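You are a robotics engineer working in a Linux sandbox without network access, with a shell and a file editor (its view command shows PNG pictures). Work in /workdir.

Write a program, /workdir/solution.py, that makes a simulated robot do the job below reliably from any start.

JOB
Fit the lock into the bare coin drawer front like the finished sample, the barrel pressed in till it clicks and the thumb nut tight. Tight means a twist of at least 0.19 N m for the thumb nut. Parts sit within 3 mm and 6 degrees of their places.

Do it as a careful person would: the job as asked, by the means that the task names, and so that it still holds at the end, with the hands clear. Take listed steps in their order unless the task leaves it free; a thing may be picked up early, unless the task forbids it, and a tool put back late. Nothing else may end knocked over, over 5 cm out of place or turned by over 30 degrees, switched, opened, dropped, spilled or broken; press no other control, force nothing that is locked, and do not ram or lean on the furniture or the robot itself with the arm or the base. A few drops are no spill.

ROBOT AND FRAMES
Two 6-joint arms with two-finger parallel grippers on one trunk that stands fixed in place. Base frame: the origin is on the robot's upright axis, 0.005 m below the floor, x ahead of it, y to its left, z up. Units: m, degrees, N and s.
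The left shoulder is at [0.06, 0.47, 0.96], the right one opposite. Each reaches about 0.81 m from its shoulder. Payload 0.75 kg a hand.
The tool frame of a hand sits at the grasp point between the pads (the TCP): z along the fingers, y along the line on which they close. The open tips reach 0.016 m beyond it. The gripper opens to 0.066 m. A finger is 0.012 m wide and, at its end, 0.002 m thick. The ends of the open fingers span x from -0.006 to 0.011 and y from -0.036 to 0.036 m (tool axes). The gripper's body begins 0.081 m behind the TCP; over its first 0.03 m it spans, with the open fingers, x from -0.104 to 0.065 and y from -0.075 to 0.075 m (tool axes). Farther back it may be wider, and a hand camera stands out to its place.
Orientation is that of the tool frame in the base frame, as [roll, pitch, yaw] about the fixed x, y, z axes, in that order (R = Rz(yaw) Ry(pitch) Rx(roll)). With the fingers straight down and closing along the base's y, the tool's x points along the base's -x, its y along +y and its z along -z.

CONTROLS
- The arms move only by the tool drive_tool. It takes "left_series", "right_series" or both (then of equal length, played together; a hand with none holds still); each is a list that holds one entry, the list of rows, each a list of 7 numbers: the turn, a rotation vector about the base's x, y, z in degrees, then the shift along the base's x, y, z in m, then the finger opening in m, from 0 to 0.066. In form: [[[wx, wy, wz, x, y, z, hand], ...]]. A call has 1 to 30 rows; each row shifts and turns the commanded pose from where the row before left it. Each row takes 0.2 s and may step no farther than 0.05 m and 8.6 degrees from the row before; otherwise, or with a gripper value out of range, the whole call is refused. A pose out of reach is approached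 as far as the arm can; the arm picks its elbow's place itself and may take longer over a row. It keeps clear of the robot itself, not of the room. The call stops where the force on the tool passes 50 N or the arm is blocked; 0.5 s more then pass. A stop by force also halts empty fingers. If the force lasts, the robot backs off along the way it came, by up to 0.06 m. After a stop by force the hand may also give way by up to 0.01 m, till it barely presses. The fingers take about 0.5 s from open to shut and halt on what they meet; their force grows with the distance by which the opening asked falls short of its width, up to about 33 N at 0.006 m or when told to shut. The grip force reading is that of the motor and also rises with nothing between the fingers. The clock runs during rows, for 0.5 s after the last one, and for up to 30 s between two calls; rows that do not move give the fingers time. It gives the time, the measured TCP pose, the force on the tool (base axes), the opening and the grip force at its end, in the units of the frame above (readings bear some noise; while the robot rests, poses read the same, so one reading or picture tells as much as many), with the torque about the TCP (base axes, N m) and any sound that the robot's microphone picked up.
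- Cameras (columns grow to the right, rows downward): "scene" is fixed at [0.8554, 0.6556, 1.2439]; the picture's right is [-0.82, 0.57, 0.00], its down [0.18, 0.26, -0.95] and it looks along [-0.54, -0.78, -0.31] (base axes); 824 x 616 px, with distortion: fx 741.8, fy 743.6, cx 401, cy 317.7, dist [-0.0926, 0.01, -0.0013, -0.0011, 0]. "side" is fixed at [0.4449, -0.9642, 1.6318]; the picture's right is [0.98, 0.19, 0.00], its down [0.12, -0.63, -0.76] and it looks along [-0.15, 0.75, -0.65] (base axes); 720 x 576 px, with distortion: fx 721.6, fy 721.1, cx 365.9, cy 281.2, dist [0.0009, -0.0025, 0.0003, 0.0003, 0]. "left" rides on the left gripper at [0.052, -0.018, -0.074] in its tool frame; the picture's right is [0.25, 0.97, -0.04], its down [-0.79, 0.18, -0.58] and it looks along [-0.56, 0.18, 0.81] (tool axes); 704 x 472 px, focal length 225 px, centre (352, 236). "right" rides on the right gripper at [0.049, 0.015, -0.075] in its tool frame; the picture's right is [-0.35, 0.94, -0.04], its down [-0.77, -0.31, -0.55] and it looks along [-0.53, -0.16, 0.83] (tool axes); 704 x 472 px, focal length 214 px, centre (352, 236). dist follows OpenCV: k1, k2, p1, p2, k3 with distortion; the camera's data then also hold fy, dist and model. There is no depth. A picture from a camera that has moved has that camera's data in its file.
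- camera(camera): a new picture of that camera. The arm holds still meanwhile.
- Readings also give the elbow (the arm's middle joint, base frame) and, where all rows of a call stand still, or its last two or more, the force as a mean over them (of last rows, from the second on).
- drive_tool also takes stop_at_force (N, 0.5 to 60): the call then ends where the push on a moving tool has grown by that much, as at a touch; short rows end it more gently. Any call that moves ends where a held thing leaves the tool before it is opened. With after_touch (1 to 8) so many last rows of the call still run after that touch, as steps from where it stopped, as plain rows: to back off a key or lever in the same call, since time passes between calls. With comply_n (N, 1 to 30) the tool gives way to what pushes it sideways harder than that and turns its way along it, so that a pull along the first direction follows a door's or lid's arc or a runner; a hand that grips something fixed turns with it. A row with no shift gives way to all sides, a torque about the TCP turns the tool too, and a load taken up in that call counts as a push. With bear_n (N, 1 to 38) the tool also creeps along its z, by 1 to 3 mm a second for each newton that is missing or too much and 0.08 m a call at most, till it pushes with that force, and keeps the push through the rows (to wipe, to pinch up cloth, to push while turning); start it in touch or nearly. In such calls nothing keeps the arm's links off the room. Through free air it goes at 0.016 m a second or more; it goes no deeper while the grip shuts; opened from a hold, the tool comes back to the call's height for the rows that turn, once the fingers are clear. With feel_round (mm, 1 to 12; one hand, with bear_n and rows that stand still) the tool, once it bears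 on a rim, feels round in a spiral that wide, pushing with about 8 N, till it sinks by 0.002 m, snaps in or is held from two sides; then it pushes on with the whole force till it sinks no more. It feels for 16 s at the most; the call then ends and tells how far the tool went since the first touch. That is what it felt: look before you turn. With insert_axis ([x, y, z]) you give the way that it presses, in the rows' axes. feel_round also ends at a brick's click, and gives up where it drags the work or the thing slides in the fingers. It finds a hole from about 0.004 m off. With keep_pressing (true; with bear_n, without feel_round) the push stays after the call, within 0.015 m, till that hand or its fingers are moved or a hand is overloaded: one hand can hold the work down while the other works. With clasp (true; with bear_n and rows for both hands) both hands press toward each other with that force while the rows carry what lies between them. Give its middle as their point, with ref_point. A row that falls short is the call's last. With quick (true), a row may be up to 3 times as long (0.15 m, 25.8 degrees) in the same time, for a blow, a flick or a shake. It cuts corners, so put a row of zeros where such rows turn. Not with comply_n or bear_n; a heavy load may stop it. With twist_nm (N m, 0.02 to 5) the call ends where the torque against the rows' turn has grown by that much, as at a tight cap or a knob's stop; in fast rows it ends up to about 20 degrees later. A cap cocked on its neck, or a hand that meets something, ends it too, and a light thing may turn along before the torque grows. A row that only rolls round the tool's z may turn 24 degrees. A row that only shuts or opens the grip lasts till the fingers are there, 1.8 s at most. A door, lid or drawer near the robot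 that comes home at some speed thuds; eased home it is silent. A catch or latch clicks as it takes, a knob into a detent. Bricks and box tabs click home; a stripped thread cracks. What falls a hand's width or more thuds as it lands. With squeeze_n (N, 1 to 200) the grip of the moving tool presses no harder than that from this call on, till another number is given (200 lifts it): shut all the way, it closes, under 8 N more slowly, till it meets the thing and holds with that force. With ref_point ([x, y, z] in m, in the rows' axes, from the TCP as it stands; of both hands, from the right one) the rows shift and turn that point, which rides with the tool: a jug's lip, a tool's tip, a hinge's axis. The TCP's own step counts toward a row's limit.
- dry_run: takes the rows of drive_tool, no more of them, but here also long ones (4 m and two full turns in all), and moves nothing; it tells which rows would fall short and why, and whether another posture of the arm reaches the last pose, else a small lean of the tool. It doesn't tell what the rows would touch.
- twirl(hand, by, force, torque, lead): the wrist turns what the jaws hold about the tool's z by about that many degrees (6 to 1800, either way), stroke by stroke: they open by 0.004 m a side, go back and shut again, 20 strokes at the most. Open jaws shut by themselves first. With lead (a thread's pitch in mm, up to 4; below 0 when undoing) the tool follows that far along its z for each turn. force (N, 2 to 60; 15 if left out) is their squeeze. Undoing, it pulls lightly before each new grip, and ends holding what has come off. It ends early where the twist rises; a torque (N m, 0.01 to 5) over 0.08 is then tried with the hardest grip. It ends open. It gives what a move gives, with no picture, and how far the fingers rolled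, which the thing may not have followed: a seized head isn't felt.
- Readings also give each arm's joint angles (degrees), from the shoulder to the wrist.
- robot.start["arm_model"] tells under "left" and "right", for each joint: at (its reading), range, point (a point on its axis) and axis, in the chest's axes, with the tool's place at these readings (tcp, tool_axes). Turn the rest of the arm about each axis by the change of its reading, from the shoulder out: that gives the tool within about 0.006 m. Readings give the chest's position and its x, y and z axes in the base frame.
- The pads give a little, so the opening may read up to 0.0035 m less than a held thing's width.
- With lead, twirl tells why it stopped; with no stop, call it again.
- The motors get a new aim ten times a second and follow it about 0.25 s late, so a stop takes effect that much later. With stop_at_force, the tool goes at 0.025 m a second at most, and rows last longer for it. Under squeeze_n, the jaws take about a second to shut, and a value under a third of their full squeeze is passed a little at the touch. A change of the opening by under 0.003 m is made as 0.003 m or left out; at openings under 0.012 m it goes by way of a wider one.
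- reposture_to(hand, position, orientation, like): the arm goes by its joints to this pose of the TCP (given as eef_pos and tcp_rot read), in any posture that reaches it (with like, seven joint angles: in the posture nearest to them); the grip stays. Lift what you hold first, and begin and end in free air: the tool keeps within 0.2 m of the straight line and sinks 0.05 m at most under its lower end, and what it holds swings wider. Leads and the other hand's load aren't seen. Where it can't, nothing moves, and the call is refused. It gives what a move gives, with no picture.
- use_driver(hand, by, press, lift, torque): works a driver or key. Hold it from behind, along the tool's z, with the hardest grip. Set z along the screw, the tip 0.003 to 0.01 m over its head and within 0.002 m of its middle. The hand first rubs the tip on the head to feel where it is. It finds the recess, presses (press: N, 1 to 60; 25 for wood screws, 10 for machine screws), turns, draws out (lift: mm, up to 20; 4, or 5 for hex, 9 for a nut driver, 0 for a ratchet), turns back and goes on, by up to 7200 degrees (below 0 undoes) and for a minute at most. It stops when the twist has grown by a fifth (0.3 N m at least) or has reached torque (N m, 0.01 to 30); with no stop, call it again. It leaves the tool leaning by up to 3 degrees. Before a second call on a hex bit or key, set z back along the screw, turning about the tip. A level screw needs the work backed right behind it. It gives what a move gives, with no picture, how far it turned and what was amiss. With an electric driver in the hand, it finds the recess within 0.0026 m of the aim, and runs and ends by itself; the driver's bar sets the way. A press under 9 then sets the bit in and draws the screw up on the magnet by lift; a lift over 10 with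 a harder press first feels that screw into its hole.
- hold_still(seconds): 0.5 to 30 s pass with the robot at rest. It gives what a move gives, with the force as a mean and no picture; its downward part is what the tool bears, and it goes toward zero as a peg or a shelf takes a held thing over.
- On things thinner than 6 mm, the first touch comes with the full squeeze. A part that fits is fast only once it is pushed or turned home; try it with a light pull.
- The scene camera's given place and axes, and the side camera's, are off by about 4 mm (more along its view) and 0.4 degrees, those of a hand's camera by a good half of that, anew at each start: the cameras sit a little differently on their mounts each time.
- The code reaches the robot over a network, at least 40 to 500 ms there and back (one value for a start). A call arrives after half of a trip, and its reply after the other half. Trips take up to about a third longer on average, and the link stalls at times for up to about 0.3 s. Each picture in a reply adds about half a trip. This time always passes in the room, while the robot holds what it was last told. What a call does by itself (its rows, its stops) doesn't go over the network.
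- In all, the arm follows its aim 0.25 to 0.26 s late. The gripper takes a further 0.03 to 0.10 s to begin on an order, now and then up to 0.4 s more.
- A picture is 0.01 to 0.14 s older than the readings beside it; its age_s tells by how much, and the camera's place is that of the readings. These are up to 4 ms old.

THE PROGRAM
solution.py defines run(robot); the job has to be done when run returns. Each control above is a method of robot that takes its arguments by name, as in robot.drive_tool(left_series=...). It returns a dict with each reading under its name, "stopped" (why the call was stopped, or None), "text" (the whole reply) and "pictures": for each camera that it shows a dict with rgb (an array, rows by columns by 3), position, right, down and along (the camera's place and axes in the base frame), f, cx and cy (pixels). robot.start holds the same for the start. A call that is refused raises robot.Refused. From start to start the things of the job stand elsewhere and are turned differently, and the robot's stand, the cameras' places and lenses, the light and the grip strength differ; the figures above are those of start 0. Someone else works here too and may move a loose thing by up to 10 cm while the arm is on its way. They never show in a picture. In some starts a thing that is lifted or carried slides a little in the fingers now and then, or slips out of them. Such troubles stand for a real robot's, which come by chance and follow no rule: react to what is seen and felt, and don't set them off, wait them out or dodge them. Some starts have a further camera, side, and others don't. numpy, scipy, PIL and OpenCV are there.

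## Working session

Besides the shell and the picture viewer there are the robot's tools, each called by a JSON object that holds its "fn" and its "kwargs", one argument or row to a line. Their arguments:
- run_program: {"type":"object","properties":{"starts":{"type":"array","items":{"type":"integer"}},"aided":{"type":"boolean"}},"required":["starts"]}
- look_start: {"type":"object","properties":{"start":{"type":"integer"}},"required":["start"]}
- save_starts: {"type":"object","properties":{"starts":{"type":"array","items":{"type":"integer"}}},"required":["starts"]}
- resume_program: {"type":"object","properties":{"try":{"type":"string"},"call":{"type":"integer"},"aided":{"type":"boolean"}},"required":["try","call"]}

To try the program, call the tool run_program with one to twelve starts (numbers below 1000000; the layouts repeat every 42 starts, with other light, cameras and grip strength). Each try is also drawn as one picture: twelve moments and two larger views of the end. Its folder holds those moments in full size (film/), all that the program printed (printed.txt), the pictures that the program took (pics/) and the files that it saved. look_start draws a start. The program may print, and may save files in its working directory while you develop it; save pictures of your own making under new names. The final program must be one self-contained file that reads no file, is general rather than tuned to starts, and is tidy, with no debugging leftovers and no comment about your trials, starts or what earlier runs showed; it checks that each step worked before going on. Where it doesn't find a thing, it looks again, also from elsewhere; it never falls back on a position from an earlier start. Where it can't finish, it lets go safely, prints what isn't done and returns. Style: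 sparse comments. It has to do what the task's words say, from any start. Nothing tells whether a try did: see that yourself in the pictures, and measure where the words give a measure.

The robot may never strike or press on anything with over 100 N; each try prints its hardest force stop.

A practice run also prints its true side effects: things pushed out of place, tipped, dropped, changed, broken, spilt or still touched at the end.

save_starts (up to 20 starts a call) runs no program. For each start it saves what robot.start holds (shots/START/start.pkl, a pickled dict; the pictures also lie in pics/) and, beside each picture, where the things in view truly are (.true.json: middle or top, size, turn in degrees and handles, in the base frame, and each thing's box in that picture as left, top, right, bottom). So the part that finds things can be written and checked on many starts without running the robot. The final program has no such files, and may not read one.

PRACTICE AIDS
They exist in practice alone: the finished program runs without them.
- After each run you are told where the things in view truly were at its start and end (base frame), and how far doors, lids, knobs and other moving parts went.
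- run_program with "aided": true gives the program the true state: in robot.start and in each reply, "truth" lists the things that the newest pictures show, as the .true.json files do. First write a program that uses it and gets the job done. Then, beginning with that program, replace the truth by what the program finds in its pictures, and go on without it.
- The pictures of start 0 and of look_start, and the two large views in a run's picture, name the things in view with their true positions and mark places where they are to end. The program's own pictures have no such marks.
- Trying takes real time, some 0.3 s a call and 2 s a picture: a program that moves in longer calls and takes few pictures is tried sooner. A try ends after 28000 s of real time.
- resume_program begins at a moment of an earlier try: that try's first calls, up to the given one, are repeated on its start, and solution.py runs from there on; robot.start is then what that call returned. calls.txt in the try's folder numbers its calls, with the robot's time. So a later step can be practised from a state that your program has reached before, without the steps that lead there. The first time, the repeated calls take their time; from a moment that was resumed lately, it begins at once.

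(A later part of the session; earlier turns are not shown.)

View /workdir/tmp/c.png

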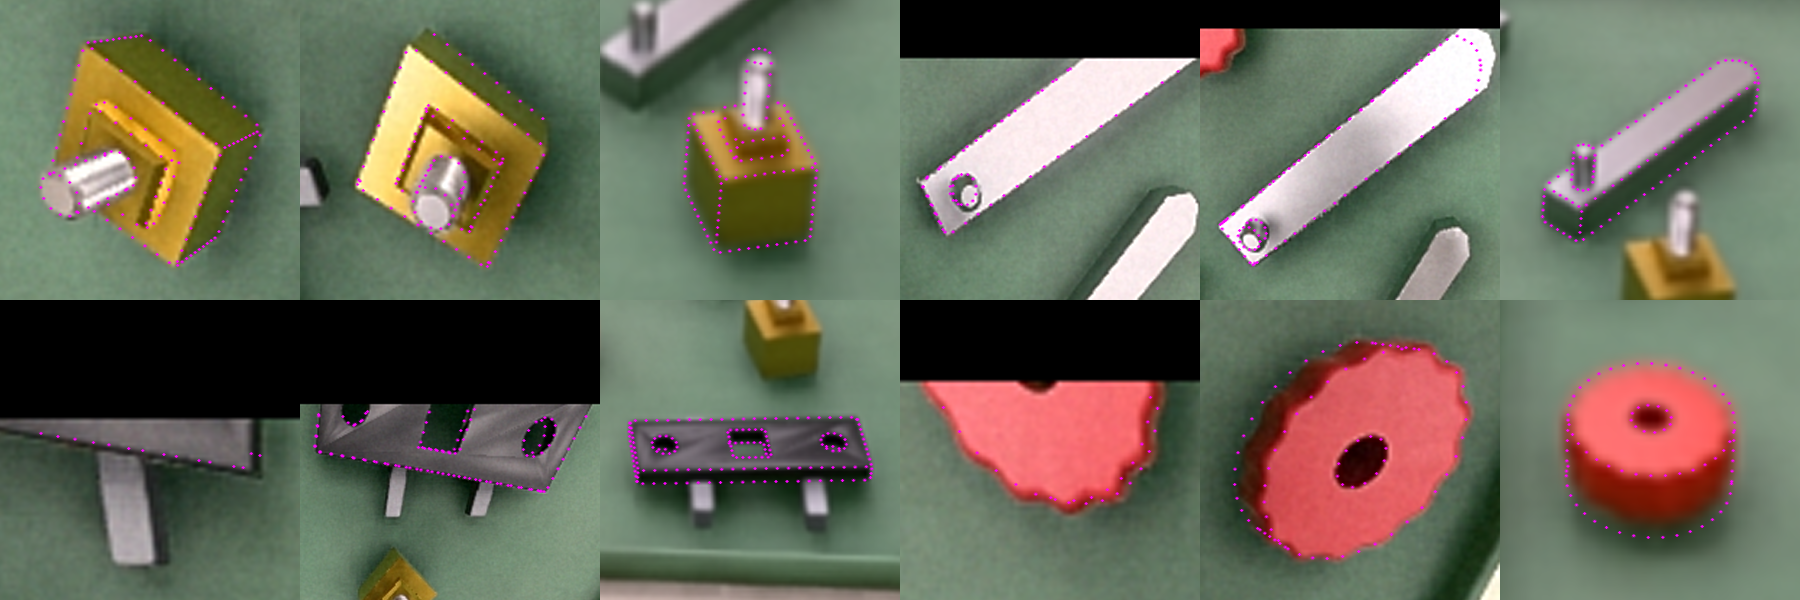

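```bash
cd /workdir && ls && cat geo.py && cat kin.py
```

```text
__pycache__
collect1.py
common.py
crop.py
geo.py
kin.py
mont.py
pics
runs
shots
solution.py
start0
summ.py
t1.py
t2.py
t3.py
t4.py
t5.py
t6.py
t7.py
t8.py
t9.py
tmp
zoom.py
import numpy as np, cv2
from scipy.spatial.transform import Rotation as Ro
def rot(v): return cv2.Rodrigues(np.asarray(v,float))[0]
def logr(R): return Ro.from_matrix(R).as_rotvec()
def pose(R=np.eye(3),p=(0,0,0)):
    T=np.eye(4);T[:3,:3]=R;T[:3,3]=p;return T
def inv(T): return pose(T[:3,:3].T,-T[:3,:3].T@T[:3,3])
def tf(T,P): return P@T[:3,:3].T+T[:3,3]
def tw(v): return pose(rot(v[:3]),v[3:6])
def flat(x,y,z,yaw): return pose(rot([0,0,yaw]),[x,y,z])
def rect(a,b,x=0,y=0): return np.array([[x-a/2,y-b/2],[x+a/2,y-b/2],[x+a/2,y+b/2],[x-a/2,y+b/2]])
def circ(d,x=0,y=0,n=20):
    a=np.arange(n)*2*np.pi/n;return np.c_[x+d/2*np.cos(a),y+d/2*np.sin(a)]
def planes(poly):
    e=np.roll(poly,-1,0)-poly;n=np.c_[e[:,1],-e[:,0]];n/=np.linalg.norm(n,axis=1)[:,None]
    return np.c_[n,np.zeros(len(n)),-(n*poly).sum(1)]
class Shape:
    def __init__(s,counts=None):
        s.P=[];s.T=[];s.solids=[];s.cyl=[];s.counts=[];s.fixed=counts;s.tag=[]
    def line(s,a,b,tag=''):
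        a=np.array(a,float);b=np.array(b,float);L=np.linalg.norm(b-a)
        n=s.fixed[len(s.counts)] if s.fixed else max(1,int(round(min(L/2,6+L/5))));s.counts.append(n)
        for t in (np.arange(n)+.5)/n: s.P.append(a+(b-a)*t);s.T.append((b-a)/n/2);s.tag.append(tag)
    def ring(s,poly,z,tag=''):
        for a,b in zip(poly,np.roll(poly,-1,0)): s.line([*a,z],[*b,z],tag)
    def prism(s,poly,z0,z1,holes=(),tag='',foot=True):
        s.ring(poly,z1,tag+'_top')
        if foot: s.ring(poly,z0,tag+'_foot')
        if len(poly)>8: s.cyl.append((poly.mean(0),np.linalg.norm((poly[0]+poly[1])/2-poly.mean(0)),z0,z1,tag))
        elif tag!='lip':
            for a in poly: s.line([*a,z0],[*a,z1],tag+'_vert')
        for h in holes:
            s.ring(h,z1,tag+'_hole')
            if foot: s.ring(h,z0,tag+'_holefoot')
        s.solids.append((np.r_[planes(poly),[[0,0,1,-z1],[0,0,-1,z0]]],[planes(h) for h in holes]))
        return s
    def edges(s,eye):
        P=list(s.P);T=list(s.T);tag=list(s.tag)
        for c,r,z0,z1,t in s.cyl:
            d=eye[:2]-c;D=max(np.linalg.norm(d),r*1.001);a=np.arctan2(d[1],d[0]);b=np.arccos(r/D)
            for q in (a-b,a+b):
                for z in z0+(z1-z0)*(np.arange(6)+.5)/6: P.append([c[0]+r*np.cos(q),c[1]+r*np.sin(q),z]);T.append([0,0,(z1-z0)/12]);tag.append(t+'_sil')
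        return np.array(P),np.array(T,float),np.array(tag)
    def hides(s,P,eye,grow=-0.25):
        out=np.zeros(len(P),bool);D=eye-P
        for pl,holes in s.solids:
            a=P@pl[:,:3].T+pl[:,3]-grow;b=D@pl[:,:3].T;b=np.where(abs(b)<1e-9,1e-9,b);t=-a/b
            t0=np.maximum(np.where(b<0,t,0).max(1),0);t1=np.minimum(np.where(b>0,t,1).min(1),1);hit=t0<t1
            for h in holes:
                ins=lambda t:((P+D*t[:,None])@h[:,:3].T+h[:,3]+grow<0).all(1)
                hit&=~(ins(t0)&ins(t1))
            out|=hit
        return out
G=dict(front=dict(lz=4.3,l0=3.5,bl=120,bw=87.9,bz=12,hole=22.1,ly=27.3,gap=13.6,lw=2.65,ll=8.5,ll1=8.5,lx0=-1.5,lx1=53.9,sx=-9.6,sw=2.7,sl=19.0,top=17,stop=17,hz=4,hb=21.8),
 barrel=dict(w=20,h=22,bw=12,bh=27,sd=6,top=40),
 bar=dict(w=12,h=12,px=-32,pd=5.5,top=21,cl=4,cw=4),
 cam=dict(w=22,h=6,sq=13,hy=27,hd=8),
 nut=dict(d=27,h=14,hd=6.5))
def build(name,g=None,counts=None):
    g=g or G[name];s=Shape(counts);globals().update(g)
    if name=='front':
        s.prism(rect(126,94),l0,lz,tag='lip');s.prism(rect(bl,bw),hz,bz,[rect(hole,hole)],tag='body',foot=False);s.ring(rect(hb,hb),hz,'floor')
        for k in (1,-1):
            for x,l in ((lx0,ll),(lx1,ll1)):
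                for y in (ly-(gap+lw)/2,ly+(gap+lw)/2): s.prism(rect(l,lw,k*x,k*y),bz,top,tag='lug')
            s.prism(rect(sw,sl,k*sx,k*ly),bz,stop,tag='stop')
    if name=='barrel':
        s.prism(rect(w,w),0,h,tag='body').prism(rect(bw,bw),h,bh,tag='boss').prism(circ(sd,n=12),bh,top,tag='stud')
    if name=='bar':
        s.prism(np.array([[-39,-w/2],[39-cl,-w/2],[39,-cw/2],[39,cw/2],[39-cl,w/2],[-39,w/2]]),0,h,tag='body').prism(circ(pd,px,n=12),h,top,tag='pin')
    if name=='cam': s.prism(rect(w,74),0,h,[rect(sq,sq),circ(hd,0,hy,12),circ(hd,0,-hy,12)],tag='body')
    if name=='nut': s.prism(circ(d,n=36),0,h,[circ(hd,n=12)],tag='body')
    return s
class View:
    def __init__(s,c):
        s.rgb=c['rgb'];s.f=np.array([c['f'],c.get('fy',c['f'])]);s.c=np.array([c['cx'],c['cy']])-0.5
        if 'dist' in c:
            K=np.array([[s.f[0],0,s.c[0]],[0,s.f[1],s.c[1]],[0,0,1]]);s.rgb=cv2.undistort(s.rgb,K,np.array(c['dist'],float))
        U,_,V=np.linalg.svd(np.array([c['right'],c['down'],c['along']]).T);s.T=pose(U@V,np.array(c['position'])*1000)
        s.im=cv2.GaussianBlur(s.rgb.astype(np.float32),(0,0),0.6)
    def px(s,Q): return Q[:,:2]/Q[:,2:]*s.f+s.c
    def normals(s,Q,T):
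        t=s.px(Q+T*0.1)-s.px(Q);L=np.linalg.norm(t,axis=1)[:,None]+1e-9;t/=L;return np.c_[-t[:,1],t[:,0]]
    def match(s,u,n,R,sig):
        from scipy.ndimage import maximum_filter1d as mx
        clear=n[:,2:];n=n[:,:2]
        d=np.arange(-R-7,R+7.01,0.5);t=np.c_[n[:,1],-n[:,0]];I=0
        for k in (-1.5,-.5,.5,1.5):
            m=(u[:,None]+n[:,None]*d[None,:,None]+k*t[:,None]).astype(np.float32);I=I+cv2.remap(s.im,m[...,0],m[...,1],cv2.INTER_LINEAR,borderMode=cv2.BORDER_REPLICATE)/4
        g=np.linalg.norm(I[:,2:]-I[:,:-2],axis=2)/1.73;L=g.shape[1];at=lambda k:g[:,13+k:L-13+k];d=d[14:-14];a,b,c=at(-1),at(0),at(1)
        busy=np.zeros_like(b)
        for side,sg in enumerate((-1,1)):
            for k in range(3,13): busy=np.maximum(busy,at(sg*k)*(clear[:,side:side+1]>k/2+1.5))
        near=mx(g,11,axis=1)[:,13:-13]
        q=np.where((b>=a)&(b>c),b*b/(.75*b*b+1.5*busy**2+.25*near**2+16),0)
        sc=q*np.exp(-.5*(d/sig)**2);j=sc.argmax(1);i=np.arange(len(u))
        a,b,c=a[i,j],b[i,j],c[i,j];off=d[j]+0.25*(a-c)/np.minimum(a-2*b+c,-1e-6)
        ok=sc[i,j]>0;return np.where(ok,off,0),q[i,j]
def visible(v,sh,T,others=()):
    Ti=np.linalg.inv(T);eye=Ti[:3,3];P,Tn,tag=sh.edges(eye);Q=tf(T,P);ok=~sh.hides(P,eye)&(Q[:,2]>10)
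    u=v.px(Q);e=v.px(tf(T,P+Tn))-u;L=np.linalg.norm(e,axis=1);n=np.c_[-e[:,1],e[:,0]]/(L[:,None]+1e-9)
    U,E,N=u[ok],e[ok],n[ok];D=U[None]-U[:,None];cr=lambda a,b:a[...,0]*b[...,1]-a[...,1]*b[...,0]
    den=cr(N[:,None],E[None])+1e-12;d=cr(D,E[None])/den;hit=abs(cr(D,N[:,None])/den)<1.1
    clear=np.zeros((len(P),2));clear[ok]=np.c_[np.where(hit&(d<-.4),-d,99).min(1,initial=99),np.where(hit&(d>.4),d,99).min(1,initial=99)]
    ok&=(clear.max(1)>3.5)&(L>.5)
    for o,To,grow in others:
        Oi=np.linalg.inv(To);ok&=~o.hides(tf(Oi,Q),Oi[:3,3],grow)
    h,w=v.im.shape[:2];ok&=(u[:,0]>3)&(u[:,1]>3)&(u[:,0]<w-4)&(u[:,1]<h-4)
    ok&=~(np.array([t[:3] in('lug','sto','lip') or t=='body_foot' and sh.tag[0]=='lip_top' for t in tag])&(clear.max(1)*Q[:,2]/v.f[0]<6))
    return P,Q,u,np.c_[n,clear],ok,tag
def fit(v,sh,T,sig,others=(),Rs=(8,6,4,3,2,2,2),mask=None):
    T0=T;x=np.zeros(6)
    for R in Rs:
        T=T0@tw(x);P,Q,u,n,ok,tag=visible(v,sh,T,others)
        if mask is not None: ok[ok]&=~mask[u[ok,1].astype(int),u[ok,0].astype(int)]
        if ok.sum()<8: return T,0
        P,u,n=P[ok],u[ok],n[ok];off,w=v.match(u,n,R,R*.7);n=n[:,:2];tg=u+n*off[:,None]
        f=lambda x:((v.px(tf(T0@tw(x),P))-tg)*n).sum(1)
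        J=np.array([(f(x+e*1e-4)-f(x))/1e-4 for e in np.eye(6)]).T
        for it in range(4):
            r=f(x);W=w/(1+(r/(R*.3))**2)
            x=x-np.linalg.solve(J.T@(J*W[:,None])+np.diag(1/np.square(sig)),J.T@(W*r)+x/np.square(sig))
    return T0@tw(x),float((w*(abs(f(x))<1)).mean())
def draw(v,items,box=None,s=3):
    us=[]
    for sh,T,others in items:
        P,Q,u,n,ok,tag=visible(v,sh,T,others);us.append((u[ok],n[ok]))
    u=np.vstack([a for a,b in us]);n=np.vstack([b for a,b in us])
    if box is None or np.isscalar(box):
        size=box or 400;lo=u.min(0);hi=u.max(0);r=(hi-lo).max()/2+10;c=(lo+hi)/2;box=(*(c-r),2*r,2*r);s=size/(2*r)
    M=np.array([[s,0,-s*box[0]],[0,s,-s*box[1]]],float);o=cv2.warpAffine(v.rgb[...,::-1],M,(int(round(box[2]*s)),int(round(box[3]*s))),flags=cv2.INTER_CUBIC)
    for p in (u-box[:2])*s: cv2.circle(o,tuple((p*16).astype(int)),14,(255,0,255),-1,cv2.LINE_AA,4)
    return o
G['finger']=dict(xa=7.48,xb=-1.48,zt=15.03,y0=0.05,y1=5.96,t0=2.73,t1=28.94,xa1=19.88,xb1=-23.27)
def fingers(w,g=None,counts=None):
    g=g or G['finger'];globals().update({k:v for k,v in g.items()});s=Shape(counts)
    from scipy.spatial import ConvexHull
    for k in (1,-1):
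        f=lambda x,y,z:np.array([x,k*(w/2+y),z])
        A0,A1,B0,B1,C0,C1=f(xa,y0,zt),f(xa1,y1,-45),f(xb,y0,zt),f(xb1,y1,-45),f(xa,t0,zt),f(xa1,t1,-45)
        s.line(A0,B0,'tip');s.line(A0,B0,'tip');s.line(B0,B1,'far');s.line(C0,C0*.4+C1*.6,'outer')
        s.solids.append((ConvexHull([A0,A1,B0,B1,C0,C1,f(xb,t0,zt),f(xb1,t1,-45)]).equations,[]))
        s.solids.append((ConvexHull([f(x,y,z) for x,z in ((xa1,-45),(28,-52),(30,-58),(27,-63),(-18,-63),(xb1,-45.1)) for y in (y1+.5,t1+3)]).equations,[]))
    return s
def bundle(obs,g,mk,sig,Rs,gsig=3,fixed=()):
    """obs: dicts v,T0,x,group,others,arg ; left-multiplied if 'left'"""
    keys=[k for k in g if k not in fixed];g=dict(g);g0=dict(g);groups=sorted({o['group'] for o in obs});X={k:np.zeros(6) for k in groups};n=len(keys)
    Tof=lambda o,x:tw(x)@o['T0'] if o.get('left') else o['T0']@tw(x)
    for R in Rs:
        N=n+6*len(groups);H=np.zeros((N,N));b=np.zeros(N);cache={};res={}
        for o in obs:
            a=o.get('arg')
            if a not in cache:
                sh=mk(a,g,None);cache[a]=(sh,[mk(a,{**g,k:g[k]+1e-3},sh.counts) for k in keys])
            sh,ds=cache[a];v=o['v'];x=X[o['group']];T=Tof(o,x);P,Q,u,nn,ok,tag=visible(v,sh,T,o.get('others',()))
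            if ok.sum()<8: o['score']=0;continue
            eye=np.linalg.inv(T)[:3,3];P,u,nn=P[ok],u[ok],nn[ok];off,w=v.match(u,nn,R,R*.7);nn=nn[:,:2]
            J=[((v.px(tf(T,d.edges(eye)[0][ok]))-u)*nn).sum(1)/1e-3 for d in ds]+[((v.px(tf(Tof(o,x+e*1e-4),P))-u)*nn).sum(1)/1e-4 for e in np.eye(6)]
            J=np.array(J).T;W=w*w/(1+(off/(R*.35))**2)*(2/R)**2;i=np.r_[:n,n+6*groups.index(o['group'])+np.arange(6)]
            H[np.ix_(i,i)]+=J.T@(J*W[:,None]);b[i]+=J.T@(W*off);o['score']=(w*(abs(off)<1)).mean()
            for t,a,c in zip(tag[ok],off,w): res.setdefault(t,[]).append((abs(a),c*(abs(a)<1)))
        pr=np.r_[np.full(n,1/gsig**2),np.tile(1/np.square(sig),len(groups))];x=np.r_[[g[k]-g0[k] for k in keys],np.concatenate([X[k] for k in groups])]
        d=np.linalg.solve(H+np.diag(pr),b-pr*x)
        for k,a in zip(keys,d): g[k]+=a
        for i,k in enumerate(groups): X[k]+=d[n+6*i:n+6*i+6]
    for o in obs: o['T']=Tof(o,X[o['group']]);o['x']=X[o['group']]
    print({k:round(float(a),2) for k,a in g.items()});print({str(t):(len(a),round(float(np.median(np.array(a)[:,0])),2),round(float(np.mean(a,0)[1]),2)) for t,a in res.items()})
    return g
def field(im):
    gx=cv2.Sobel(im,cv2.CV_32F,1,0)/8;gy=cv2.Sobel(im,cv2.CV_32F,0,1)/8
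    a=(gx*gx-gy*gy).mean(2);b=2*(gx*gy).mean(2);m=(gx*gx+gy*gy).mean(2)
    return (a+1j*b)/(m+9+.3*cv2.GaussianBlur(m,(0,0),3))
def search(v,sh,k,c,rad,yaws,res=1.0,top=4):
    from scipy import fft
    P=np.array(sh.P)*k;T=np.array(sh.T);tag=np.array(sh.tag);use=np.array([t.endswith(('top','hole')) and not t.startswith('lip') for t in tag]);P,T=P[use],T[use]
    r=np.linalg.norm(P[:,:2],axis=1).max();n=fft.next_fast_len(int(2*(rad+r)/res));gr=(np.arange(n)-n//2)*res;X,Y=np.meshgrid(gr,gr);F={}
    for z in np.unique(P[:,2].round(2)):
        Q=tf(inv(v.T),np.c_[X.ravel(),Y.ravel(),np.full(n*n,z)]+c);Q[:,2]=np.maximum(Q[:,2],1);u=v.px(Q).reshape(n,n,2).astype(np.float32)
        F[z]=fft.fft2(field(cv2.GaussianBlur(cv2.remap(v.im,u[...,0],u[...,1],1,borderMode=cv2.BORDER_REPLICATE),(0,0),.7))*(cv2.remap(np.ones(v.im.shape[:2],np.float32),u[...,0],u[...,1],1)))
    best=np.full((n,n),-1.);by=np.zeros((n,n))
    for a in yaws:
        R=rot([0,0,a]);p=np.round(P@R.T/res).astype(int);t=T@R.T;e=-(t[:,0]+1j*t[:,1])**2;e/=abs(e);S=0
        for z in F:
            m=P[:,2].round(2)==z;K=np.zeros((n,n),np.complex64);np.add.at(K,(p[m,1],p[m,0]),e[m]);S=S+F[z]*np.conj(fft.fft2(K))
        S=fft.ifft2(S).real/len(P);by[S>best]=a;best=np.maximum(best,S)
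    best[np.hypot(X,Y)>rad]=-1;out=[]
    for i in range(top):
        j=np.unravel_index(best.argmax(),best.shape);out.append((best[j],flat(c[0]+X[j],c[1]+Y[j],c[2],by[j])));best[np.hypot(X-X[j],Y-Y[j])<4]=-1
    return out

def swarm(v,sh,T0,sig,others,rng,n=1500,keep=6):
    if not hasattr(v,'maps'):
        f=field(v.im);r=[np.maximum((f*np.exp(-2j*np.pi*b/8)).real,0)**2 for b in range(8)]
        v.maps={s:np.array([cv2.GaussianBlur(cv2.dilate(a.astype(np.float32),np.ones((s,s))),(0,0),s*.5) for a in r]) for s in (7,5,3,1)}
    P,Q,u,nn,ok,tag=visible(v,sh,T0,others);P,nn=P[ok].astype(np.float32),nn[ok];b=np.round(np.arctan2(nn[:,1],nn[:,0])*8/np.pi).astype(int)%8
    h,w=v.im.shape[:2]
    f=lambda x:v.px(tf(T0@tw(x*sig),P)).ravel();u0=f(np.zeros(6));J=np.array([(f(e*1e-3)-u0)/1e-3 for e in np.eye(6)]);H=J@J.T/len(P)
    def score(X,s):
        x=X*sig;R=(T0[:3,:3]@Ro.from_rotvec(x[:,:3]).as_matrix()).astype(np.float32);Q=R@P.T+tf(T0,x[:,3:]).astype(np.float32)[:,:,None]
        U=np.clip(Q[:,0]/Q[:,2]*v.f[0]+v.c[0]+.5,0,w-1).astype(int);V=np.clip(Q[:,1]/Q[:,2]*v.f[1]+v.c[1]+.5,0,h-1).astype(int)
        return v.maps[s][b,V,U].mean(1)-.002*(X*X).sum(1)
    X=rng.normal(size=(n*2,6))
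    for s,step,m in ((7,6,100),(7,4,80),(5,3,60),(5,2,50),(3,1.5,40),(3,1,30),(1,.7,20),(1,.5,keep)):
        X=X[np.argsort(-score(X,s))[:m]];L=np.linalg.cholesky(np.linalg.inv(H*3/step**2+np.eye(6)*2));best=X
        X=np.r_[X,X[rng.integers(m,size=n)]+rng.normal(size=(n,6))@L.T]
    return [T0@tw(x*sig) for x in best]
from geo import *
J6=[0,1,3,4,5,6]
class Kin:
    def __init__(s,start,h):
        m=start['arm_model'][h];s.h=h;s.q0=np.radians(m['at'])[J6];s.lim=np.radians(m['range'])[J6]
        o=np.array([0,0,960.]);s.pt=np.array(m['point'])[J6]*1000+o;s.ax=np.array(m['axis'])[J6];s.ax/=np.linalg.norm(s.ax,axis=1)[:,None]
        s.T0=read(start,h)
    def fk(s,q,jac=False):
        T=np.eye(4);A=[];P=[]
        for a,p,d in zip(s.ax,s.pt,q-s.q0):
            A.append(T[:3,:3]@a);P.append(tf(T,p));R=rot(a*d);T=T@pose(R,p-R@p)
        T=T@s.T0
        if jac==2: return T,np.array(A),np.array(P)
        if jac: A=np.array(A);return T,np.c_[A,np.cross(A,T[:3,3]-np.array(P))].T
        return T
    def ik(s,T,q):
        w=np.array([200,200,200,1,1,1.])
        for i in range(60):
            F,J=s.fk(q,1);e=np.r_[logr(T[:3,:3]@F[:3,:3].T),T[:3,3]-F[:3,3]]*w
            if np.linalg.norm(e)<0.01: break
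            J=J*w[:,None];d=np.linalg.solve(J.T@J+4*np.eye(6),J.T@e);q=q+d*min(1,.3/abs(d).max())
        return q
def read(r,h): return pose(Ro.from_euler('xyz',r[h+'_tcp_rot'],degrees=True).as_matrix(),np.array(r[h+'_eef_pos'])*1000)
def joints(r,h): return np.radians(r[h+'_joint angles'])[J6]
def ori(yaw,tilt=0,az=0):
    return rot(np.radians(tilt)*np.array([np.sin(np.radians(az)),-np.cos(np.radians(az)),0]))@Ro.from_euler('xyz',[180,0,180+yaw],degrees=True).as_matrix()
```

```bash
cd /workdir && cat common.py mont.py collect1.py solution.py t6.py t8.py t9.py
```

```text
import json,glob,pickle,numpy as np,cv2
def load(s):
    d=pickle.load(open(f'/workdir/shots/{s}/start.pkl','rb'))
    th={}
    for f in sorted(glob.glob(f'/workdir/shots/{s}/pics/*.true.json')):
        for t in json.load(open(f))['things']:
            th[(t['name'],tuple(t['centre']))]=t
    return d,list(th.values())
def get(th,n): return [t for t in th if t['name']==n]
def proj(c,P):
    P=np.asarray(P,float);d=P-np.asarray(c['position'])
    z=d@np.asarray(c['along']);x=d@np.asarray(c['right'])/z;y=d@np.asarray(c['down'])/z
    if 'dist' in c:
        k1,k2,p1,p2,k3=c['dist'];r=x*x+y*y;k=1+k1*r+k2*r*r+k3*r**3
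        x,y=x*k+2*p1*x*y+p2*(r+2*x*x),y*k+p1*(r+2*y*y)+2*p2*x*y
    return np.stack([c['f']*x+c['cx'],c.get('fy',c['f'])*y+c['cy']],-1)
import sys,cv2,numpy as np
def mont(ims,cols,w):
    out=[]
    for im in ims:
        h=int(ims[0].shape[0]*w/ims[0].shape[1])
        out.append(cv2.resize(im,(w,h),interpolation=cv2.INTER_AREA if w<im.shape[1] else cv2.INTER_CUBIC))
    while len(out)%cols: out.append(out[0]*0)
    return np.vstack([np.hstack(out[i:i+cols]) for i in range(0,len(out),cols)])
if __name__=='__main__':
    o,cols,w=sys.argv[1],int(sys.argv[2]),int(sys.argv[3])
    ims=[]
    for f in sys.argv[4:]:
        im=cv2.imread(f); cv2.putText(im,f[-28:],(5,25),0,0.8,(255,0,255),2); ims.append(im)
    cv2.imwrite(o,mont(ims,cols,w))
import sys; sys.path.insert(0,'/workdir')
from kin import *
import pickle
def run(robot):
    log=[];K={h:Kin(robot.start,h) for h in('left','right')};cmd={h:K[h].T0 for h in K};qc={h:K[h].q0 for h in K};st={'r':robot.start}
    rng=np.random.default_rng(int(robot.start['left_eef_pos'][0]*1e4))
    def path(h,Ts,w,tag):
        rows=[]
        for T in Ts:
            rows.append([*np.degrees(logr(T[:3,:3]@cmd[h][:3,:3].T)),*((T[:3,3]-cmd[h][:3,3])/1000),w/1000]);cmd[h]=T
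        for i in range(0,len(rows),30): r=robot.drive_tool(**{h+'_series':[[list(map(float,x)) for x in rows[i:i+30]]]})
        st['r']=r
        if r['stopped'] or 'short' in r['text']: print(r['text'])
        log.append(dict(h=h,cmd=cmd[h],qc=qc[h],r=r,tag=tag))
    def go(h,T,w=66):
        q=K[h].ik(T,K[h].q0*[1,1,1,1,1,0]);q0=qc[h];n=int(np.degrees(np.linalg.norm((q-q0)*[2,2,2,1,1,1]))/6)+3;qc[h]=q
        path(h,[K[h].fk(q0+(q-q0)*t) for t in np.r_[np.arange(1,n+1)/n,1]],w,'go')
    def dither(h,w):
        a=np.radians([.7,.7,1.2,2.5,2.5,2.5]);n=6
        path(h,[K[h].fk(qc[h]+a*(1-i/n)*(-1)**i*m) for i in range(n) for m in (1,1,0)],w,'dither')
    def pic(h):
        r=robot.camera(camera=h);log[-1]['pic']=r['pictures'][h];log[-1]['truth']=r['truth']
    T={t['name']:t for t in robot.start['truth']}
    for h,names in (('left',['bare coin drawer front']*9+['lock sample']*5),('right',['lock barrel','lock cam','thumb nut','locking bar']*3)):
        home=cmd[h]
        for i,name in enumerate(names):
            c=np.array(T[name]['centre'])*1000;c[2]=1000*T['lock barrel' if h=='right' else name]['foot_top_z'][1]+rng.choice([35,45,60,100])
            d=c-K[h].pt[1];az=np.degrees(np.arctan2(d[1],d[0]))
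            for k in range(1000):
                R=ori(az+rng.uniform(-150,150),rng.uniform(0,30+k/30),az+rng.uniform(-90,90))
                if np.linalg.norm(d-R[:,2]*200)<592: break
            w=rng.choice([66,66,50,40,27,20,12]) if i%2 else 66
            up=cmd[h].copy();up[2,3]=max(up[2,3],970);up[:2,3]-=(up[:2,3]-K[h].pt[1,:2])*0.08
            go(h,up,w);go(h,pose(R,c),w);pic(h)
            if i%3==0: dither(h,w);pic(h)
        up=cmd[h].copy();up[2,3]=1000;up[:2,3]-=(up[:2,3]-K[h].pt[1,:2])*0.15;go(h,up);go(h,home)
    pickle.dump((robot.start,log),open('log.pkl','wb'))
import sys; sys.path.insert(0,'/workdir')
from kin import *
import pickle
def run(robot):
    log=[];K={h:Kin(robot.start,h) for h in('left','right')};cmd={h:K[h].T0 for h in K};qc={h:K[h].q0 for h in K};st={'r':robot.start}
    rng=np.random.default_rng(int(robot.start['left_eef_pos'][0]*1e4))
    def path(h,Ts,w,tag):
        rows=[]
        for T in Ts:
            rows.append([*np.degrees(logr(T[:3,:3]@cmd[h][:3,:3].T)),*((T[:3,3]-cmd[h][:3,3])/1000),w/1000]);cmd[h]=T
        for i in range(0,len(rows),30): r=robot.drive_tool(**{h+'_series':[[list(map(float,x)) for x in rows[i:i+30]]]})
        st['r']=r
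        if r['stopped'] or 'short' in r['text']: print(r['text'])
        log.append(dict(h=h,cmd=cmd[h],qc=qc[h],r=r,tag=tag))
    def go(h,T,w=66):
        q=K[h].ik(T,K[h].q0*[1,1,1,1,1,0]);q0=qc[h];n=int(np.degrees(np.linalg.norm((q-q0)*[2,2,2,1,1,1]))/6)+3;qc[h]=q
        path(h,[K[h].fk(q0+(q-q0)*t) for t in np.r_[np.arange(1,n+1)/n,1]],w,'go')
    def dither(h,w):
        a=np.radians([.7,.7,1.2,2.5,2.5,2.5]);n=6
        path(h,[K[h].fk(qc[h]+a*(1-i/n)*(-1)**i*m) for i in range(n) for m in (1,1,0)],w,'dither')
    def pic(h):
        r=robot.camera(camera=h);log[-1]['pic']=r['pictures'][h];log[-1]['truth']=r['truth']
    T={t['name']:t for t in robot.start['truth']}
    h='left';c=np.array(T['bare coin drawer front']['centre'])*1000+[0,0,75]
    go(h,pose(ori(-60),c));pic(h)
    def step(d,p):
        qc[h]=qc[h]+np.radians(d);path(h,[K[h].fk(qc[h])]*3,66,'step')
        if p: pic(h)
    for i,sg in enumerate([1]*8+[-1]*12+[1]*10): step(sg*np.array([.1,.15,-.15,.2,.2,.3]),1)
    for i in range(24): step(rng.normal(size=6)*[.3,.5,.5,.5,.5,1],i%2)
    for i in range(3): step(np.zeros(6),0)
    pickle.dump((robot.start,log),open('log.pkl','wb'))
from kin import *
from common import load
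from mont import mont
import pickle
obs=[]
for s in range(46):
    d,_=load(s)
    for h in('left','right'):
        v=View(d['pictures'][h]);obs.append(dict(v=v,T0=inv(v.T)@read(d,h),left=1,group=(s,h),arg=66))
start,log=pickle.load(open('runs/006_start5/log.pkl','rb'))
for e in log:
    h=e['h']
    if 'pic' in e and e['r'][h+'_width']<.06:
        obs.append(dict(v=View(e['pic']),T0=[o for o in obs if o['group']==(5,h)][0]['T0'],left=1,group=(5,h),arg=e['r'][h+'_width']*1000))
for o in obs: o['v'].im=np.minimum(o['v'].im,110)
g=bundle(obs,G['finger'],fingers,[.003,.003,.003,1.5,1.5,2.5],[20,20,16,12,12,8,8,6,4,4,3,2,2,2])
X=np.array([o['x'] for o in obs[:92]])*[57,57,57,1,1,1];print(X.mean(0).round(2),X.std(0).round(2),abs(X).max(0).round(1));print(np.sort([o['score'] for o in obs]).round(2)[::8])
cv2.imwrite('tmp/c.png',mont([draw(o['v'],[(fingers(o['arg'],g),o['T'],())],np.array([220,150,260,200]),2) for o in [obs[i] for i in (0,3,93,96,-1,-2)]],3,520))
from kin import *
from mont import mont
import pickle,glob,time
from scipy.optimize import least_squares
np.set_printoptions(precision=2,suppress=True,linewidth=200,sign=' ',floatmode='fixed')
sh=build('front');rng=np.random.default_rng(0);allobs=[]
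for f in ['runs/006_start5/log.pkl','runs/007_start11/log.pkl']:
    obs=[]
    start,log=pickle.load(open(f,'rb'));t=[t for t in start['truth'] if 'front' in t['name']][0];k=t['size'][0]/.126;S=np.diag([k,k,k,1]);K=Kin(start,'left')
    for i,e in enumerate(log):
        if 'pic' not in e or e['h']!='left' or np.linalg.norm(e['cmd'][:2,3]-1000*np.array(t['centre'][:2]))>60: continue
        v=View(e['pic']);C=inv(v.T)@read(e['r'],'left');fg=fingers(e['r']['left_width']*1000);C,_=fit(v,fg,C,[.003,.003,.003,2,2,2],(),(16,12,8,4,3,2));oth=[(fg,C,1)]
        W=flat(*np.array([*t['centre'][:2],t['foot_top_z'][0]])*1000,np.radians(t['yaw']))
        T,sc=max((fit(v,sh,T,[.1,.1,.1,20,20,20],oth,(4,3,2,2)) for T in swarm(v,sh,inv(v.T)@W@S,np.array([.05,.05,.03,6,6,6]),oth,rng,keep=2)),key=lambda a:a[1])
        obs.append(dict(v=v,T0=T,group=len(allobs)+len(obs),others=oth,C=C,e=e))
    Cs=np.array([o['C'][:3,3] for o in obs]);print('C',Cs.mean(0),Cs.std(0));C=obs[0]['C']
    def res(x):
        out=[]
        for o in obs:
            T=o['T0']@np.linalg.inv(S);T[:3,3]*=1+x[10]
            A=W@tw(np.r_[0,0,x[6:10]])@inv(T)@C@tw(x[11:17]);B=read(o['e']['r'],'left');q=joints(o['e']['r'],'left');B=K.fk(q+x[:6])@inv(K.fk(q))@B;Z=rot([0,0,q[0]])
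            out.append(np.r_[Z@np.degrees(logr(A[:3,:3]@B[:3,:3].T)),Z@(A[:3,3]-B[:3,3])])
        return np.array(out)
    x=least_squares(lambda x:np.r_[(res(x)/[.2,.2,.1,.3,.3,.3]).ravel(),x/np.r_[[.04]*6,.005,.3,.3,.3,.003,[.003]*3,[.3]*3]],np.zeros(17)).x
    print(np.degrees(x[:7]),x[7:]);print(res(x).std(0));print(res(x)[:30:1 if '006' in f else 2])
    allobs+=obs[::1 if '006' in f else 8]
g=bundle(allobs,G['front'],lambda a,g,c:build('front',g,c),[.1,.1,.1,20,20,20],[2,2,2,2,2],fixed=('bz','bl'))
from kin import *
from common import load
from mont import mont
import pickle,glob,time
rng=np.random.default_rng(0);N={'lock barrel':'barrel','locking bar':'bar','lock cam':'cam','thumb nut':'nut'}
views=[]
start,log=pickle.load(open('runs/006_start5/log.pkl','rb'))
for e in log:
    if 'pic' in e and e['h']=='right' and e['tag']=='go': views.append((e['pic'],e['truth'],127/126,e['r']['right_width']*1000,start))
for r in pickle.load(open('runs/004_start19/log.pkl','rb')):
    if 'right' in r['pictures']: views.append((r['pictures']['right'],r['truth'],131.6/126,66,load(19)[0]))
for s in range(42):
    d,th=load(s)
    if th: views.append((d['pictures']['scene'],th,[t for t in th if 'front' in t['name']][0]['size'][0]/.126,None,d))
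obs={n:[] for n in N.values()};SH={n:build(n) for n in obs}
for c,th,k,w,d in views:
    v=View(c);S=np.diag([k,k,k,1]);oth=[]
    if w: fg=fingers(w);C,_=fit(v,fg,inv(View(d['pictures']['right']).T)@read(d,'right'),[.003,.003,.003,2,2,2],(),(16,12,8,4,3,2));oth=[(fg,C,1)]
    for t in th:
        n=N.get(t['name'])
        if not n: continue
        T=inv(v.T)@flat(*np.array([*t['centre'][:2],t['foot_top_z'][0]])*1000,np.radians(t['yaw']))@S
        if visible(v,SH[n],T,oth)[4].sum()<30 or T[2,3]>(200 if w else 1050): continue
        sig=np.array([.03,.03,.05,5,5,3] if w else [.005,.005,.01,5,5,5])
        T,sc=max((fit(v,SH[n],T,sig,oth,(3,2,2)) for T in swarm(v,SH[n],T,sig,oth,rng,800,keep=2)),key=lambda a:a[1])
        if sc>.35: obs[n].append(dict(v=v,T0=T,group=len(obs[n]),others=oth,hand=bool(w)))
    v.maps=None
ims=[]
for n in obs:
    print(n,len(obs[n]));g=bundle(obs[n],G[n],lambda a,g,c:build(n,g,c),[.01,.01,.02,3,3,2],[4,4,4,3,3,3,2,2,2,2]);print(np.percentile([o['score'] for o in obs[n]],[10,50,90]))
    o=sorted([o for o in obs[n] if o['hand']],key=lambda o:o['T'][2,3]/o['score'])[:2]+sorted([o for o in obs[n] if not o['hand']],key=lambda o:o['T'][2,3]/(o['score']+.01))[:1]
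    ims+=[draw(a['v'],[(build(n,g),a['T'],a['others'])],300) for a in o]
cv2.imwrite('tmp/c.png',mont(ims,6,300))
```

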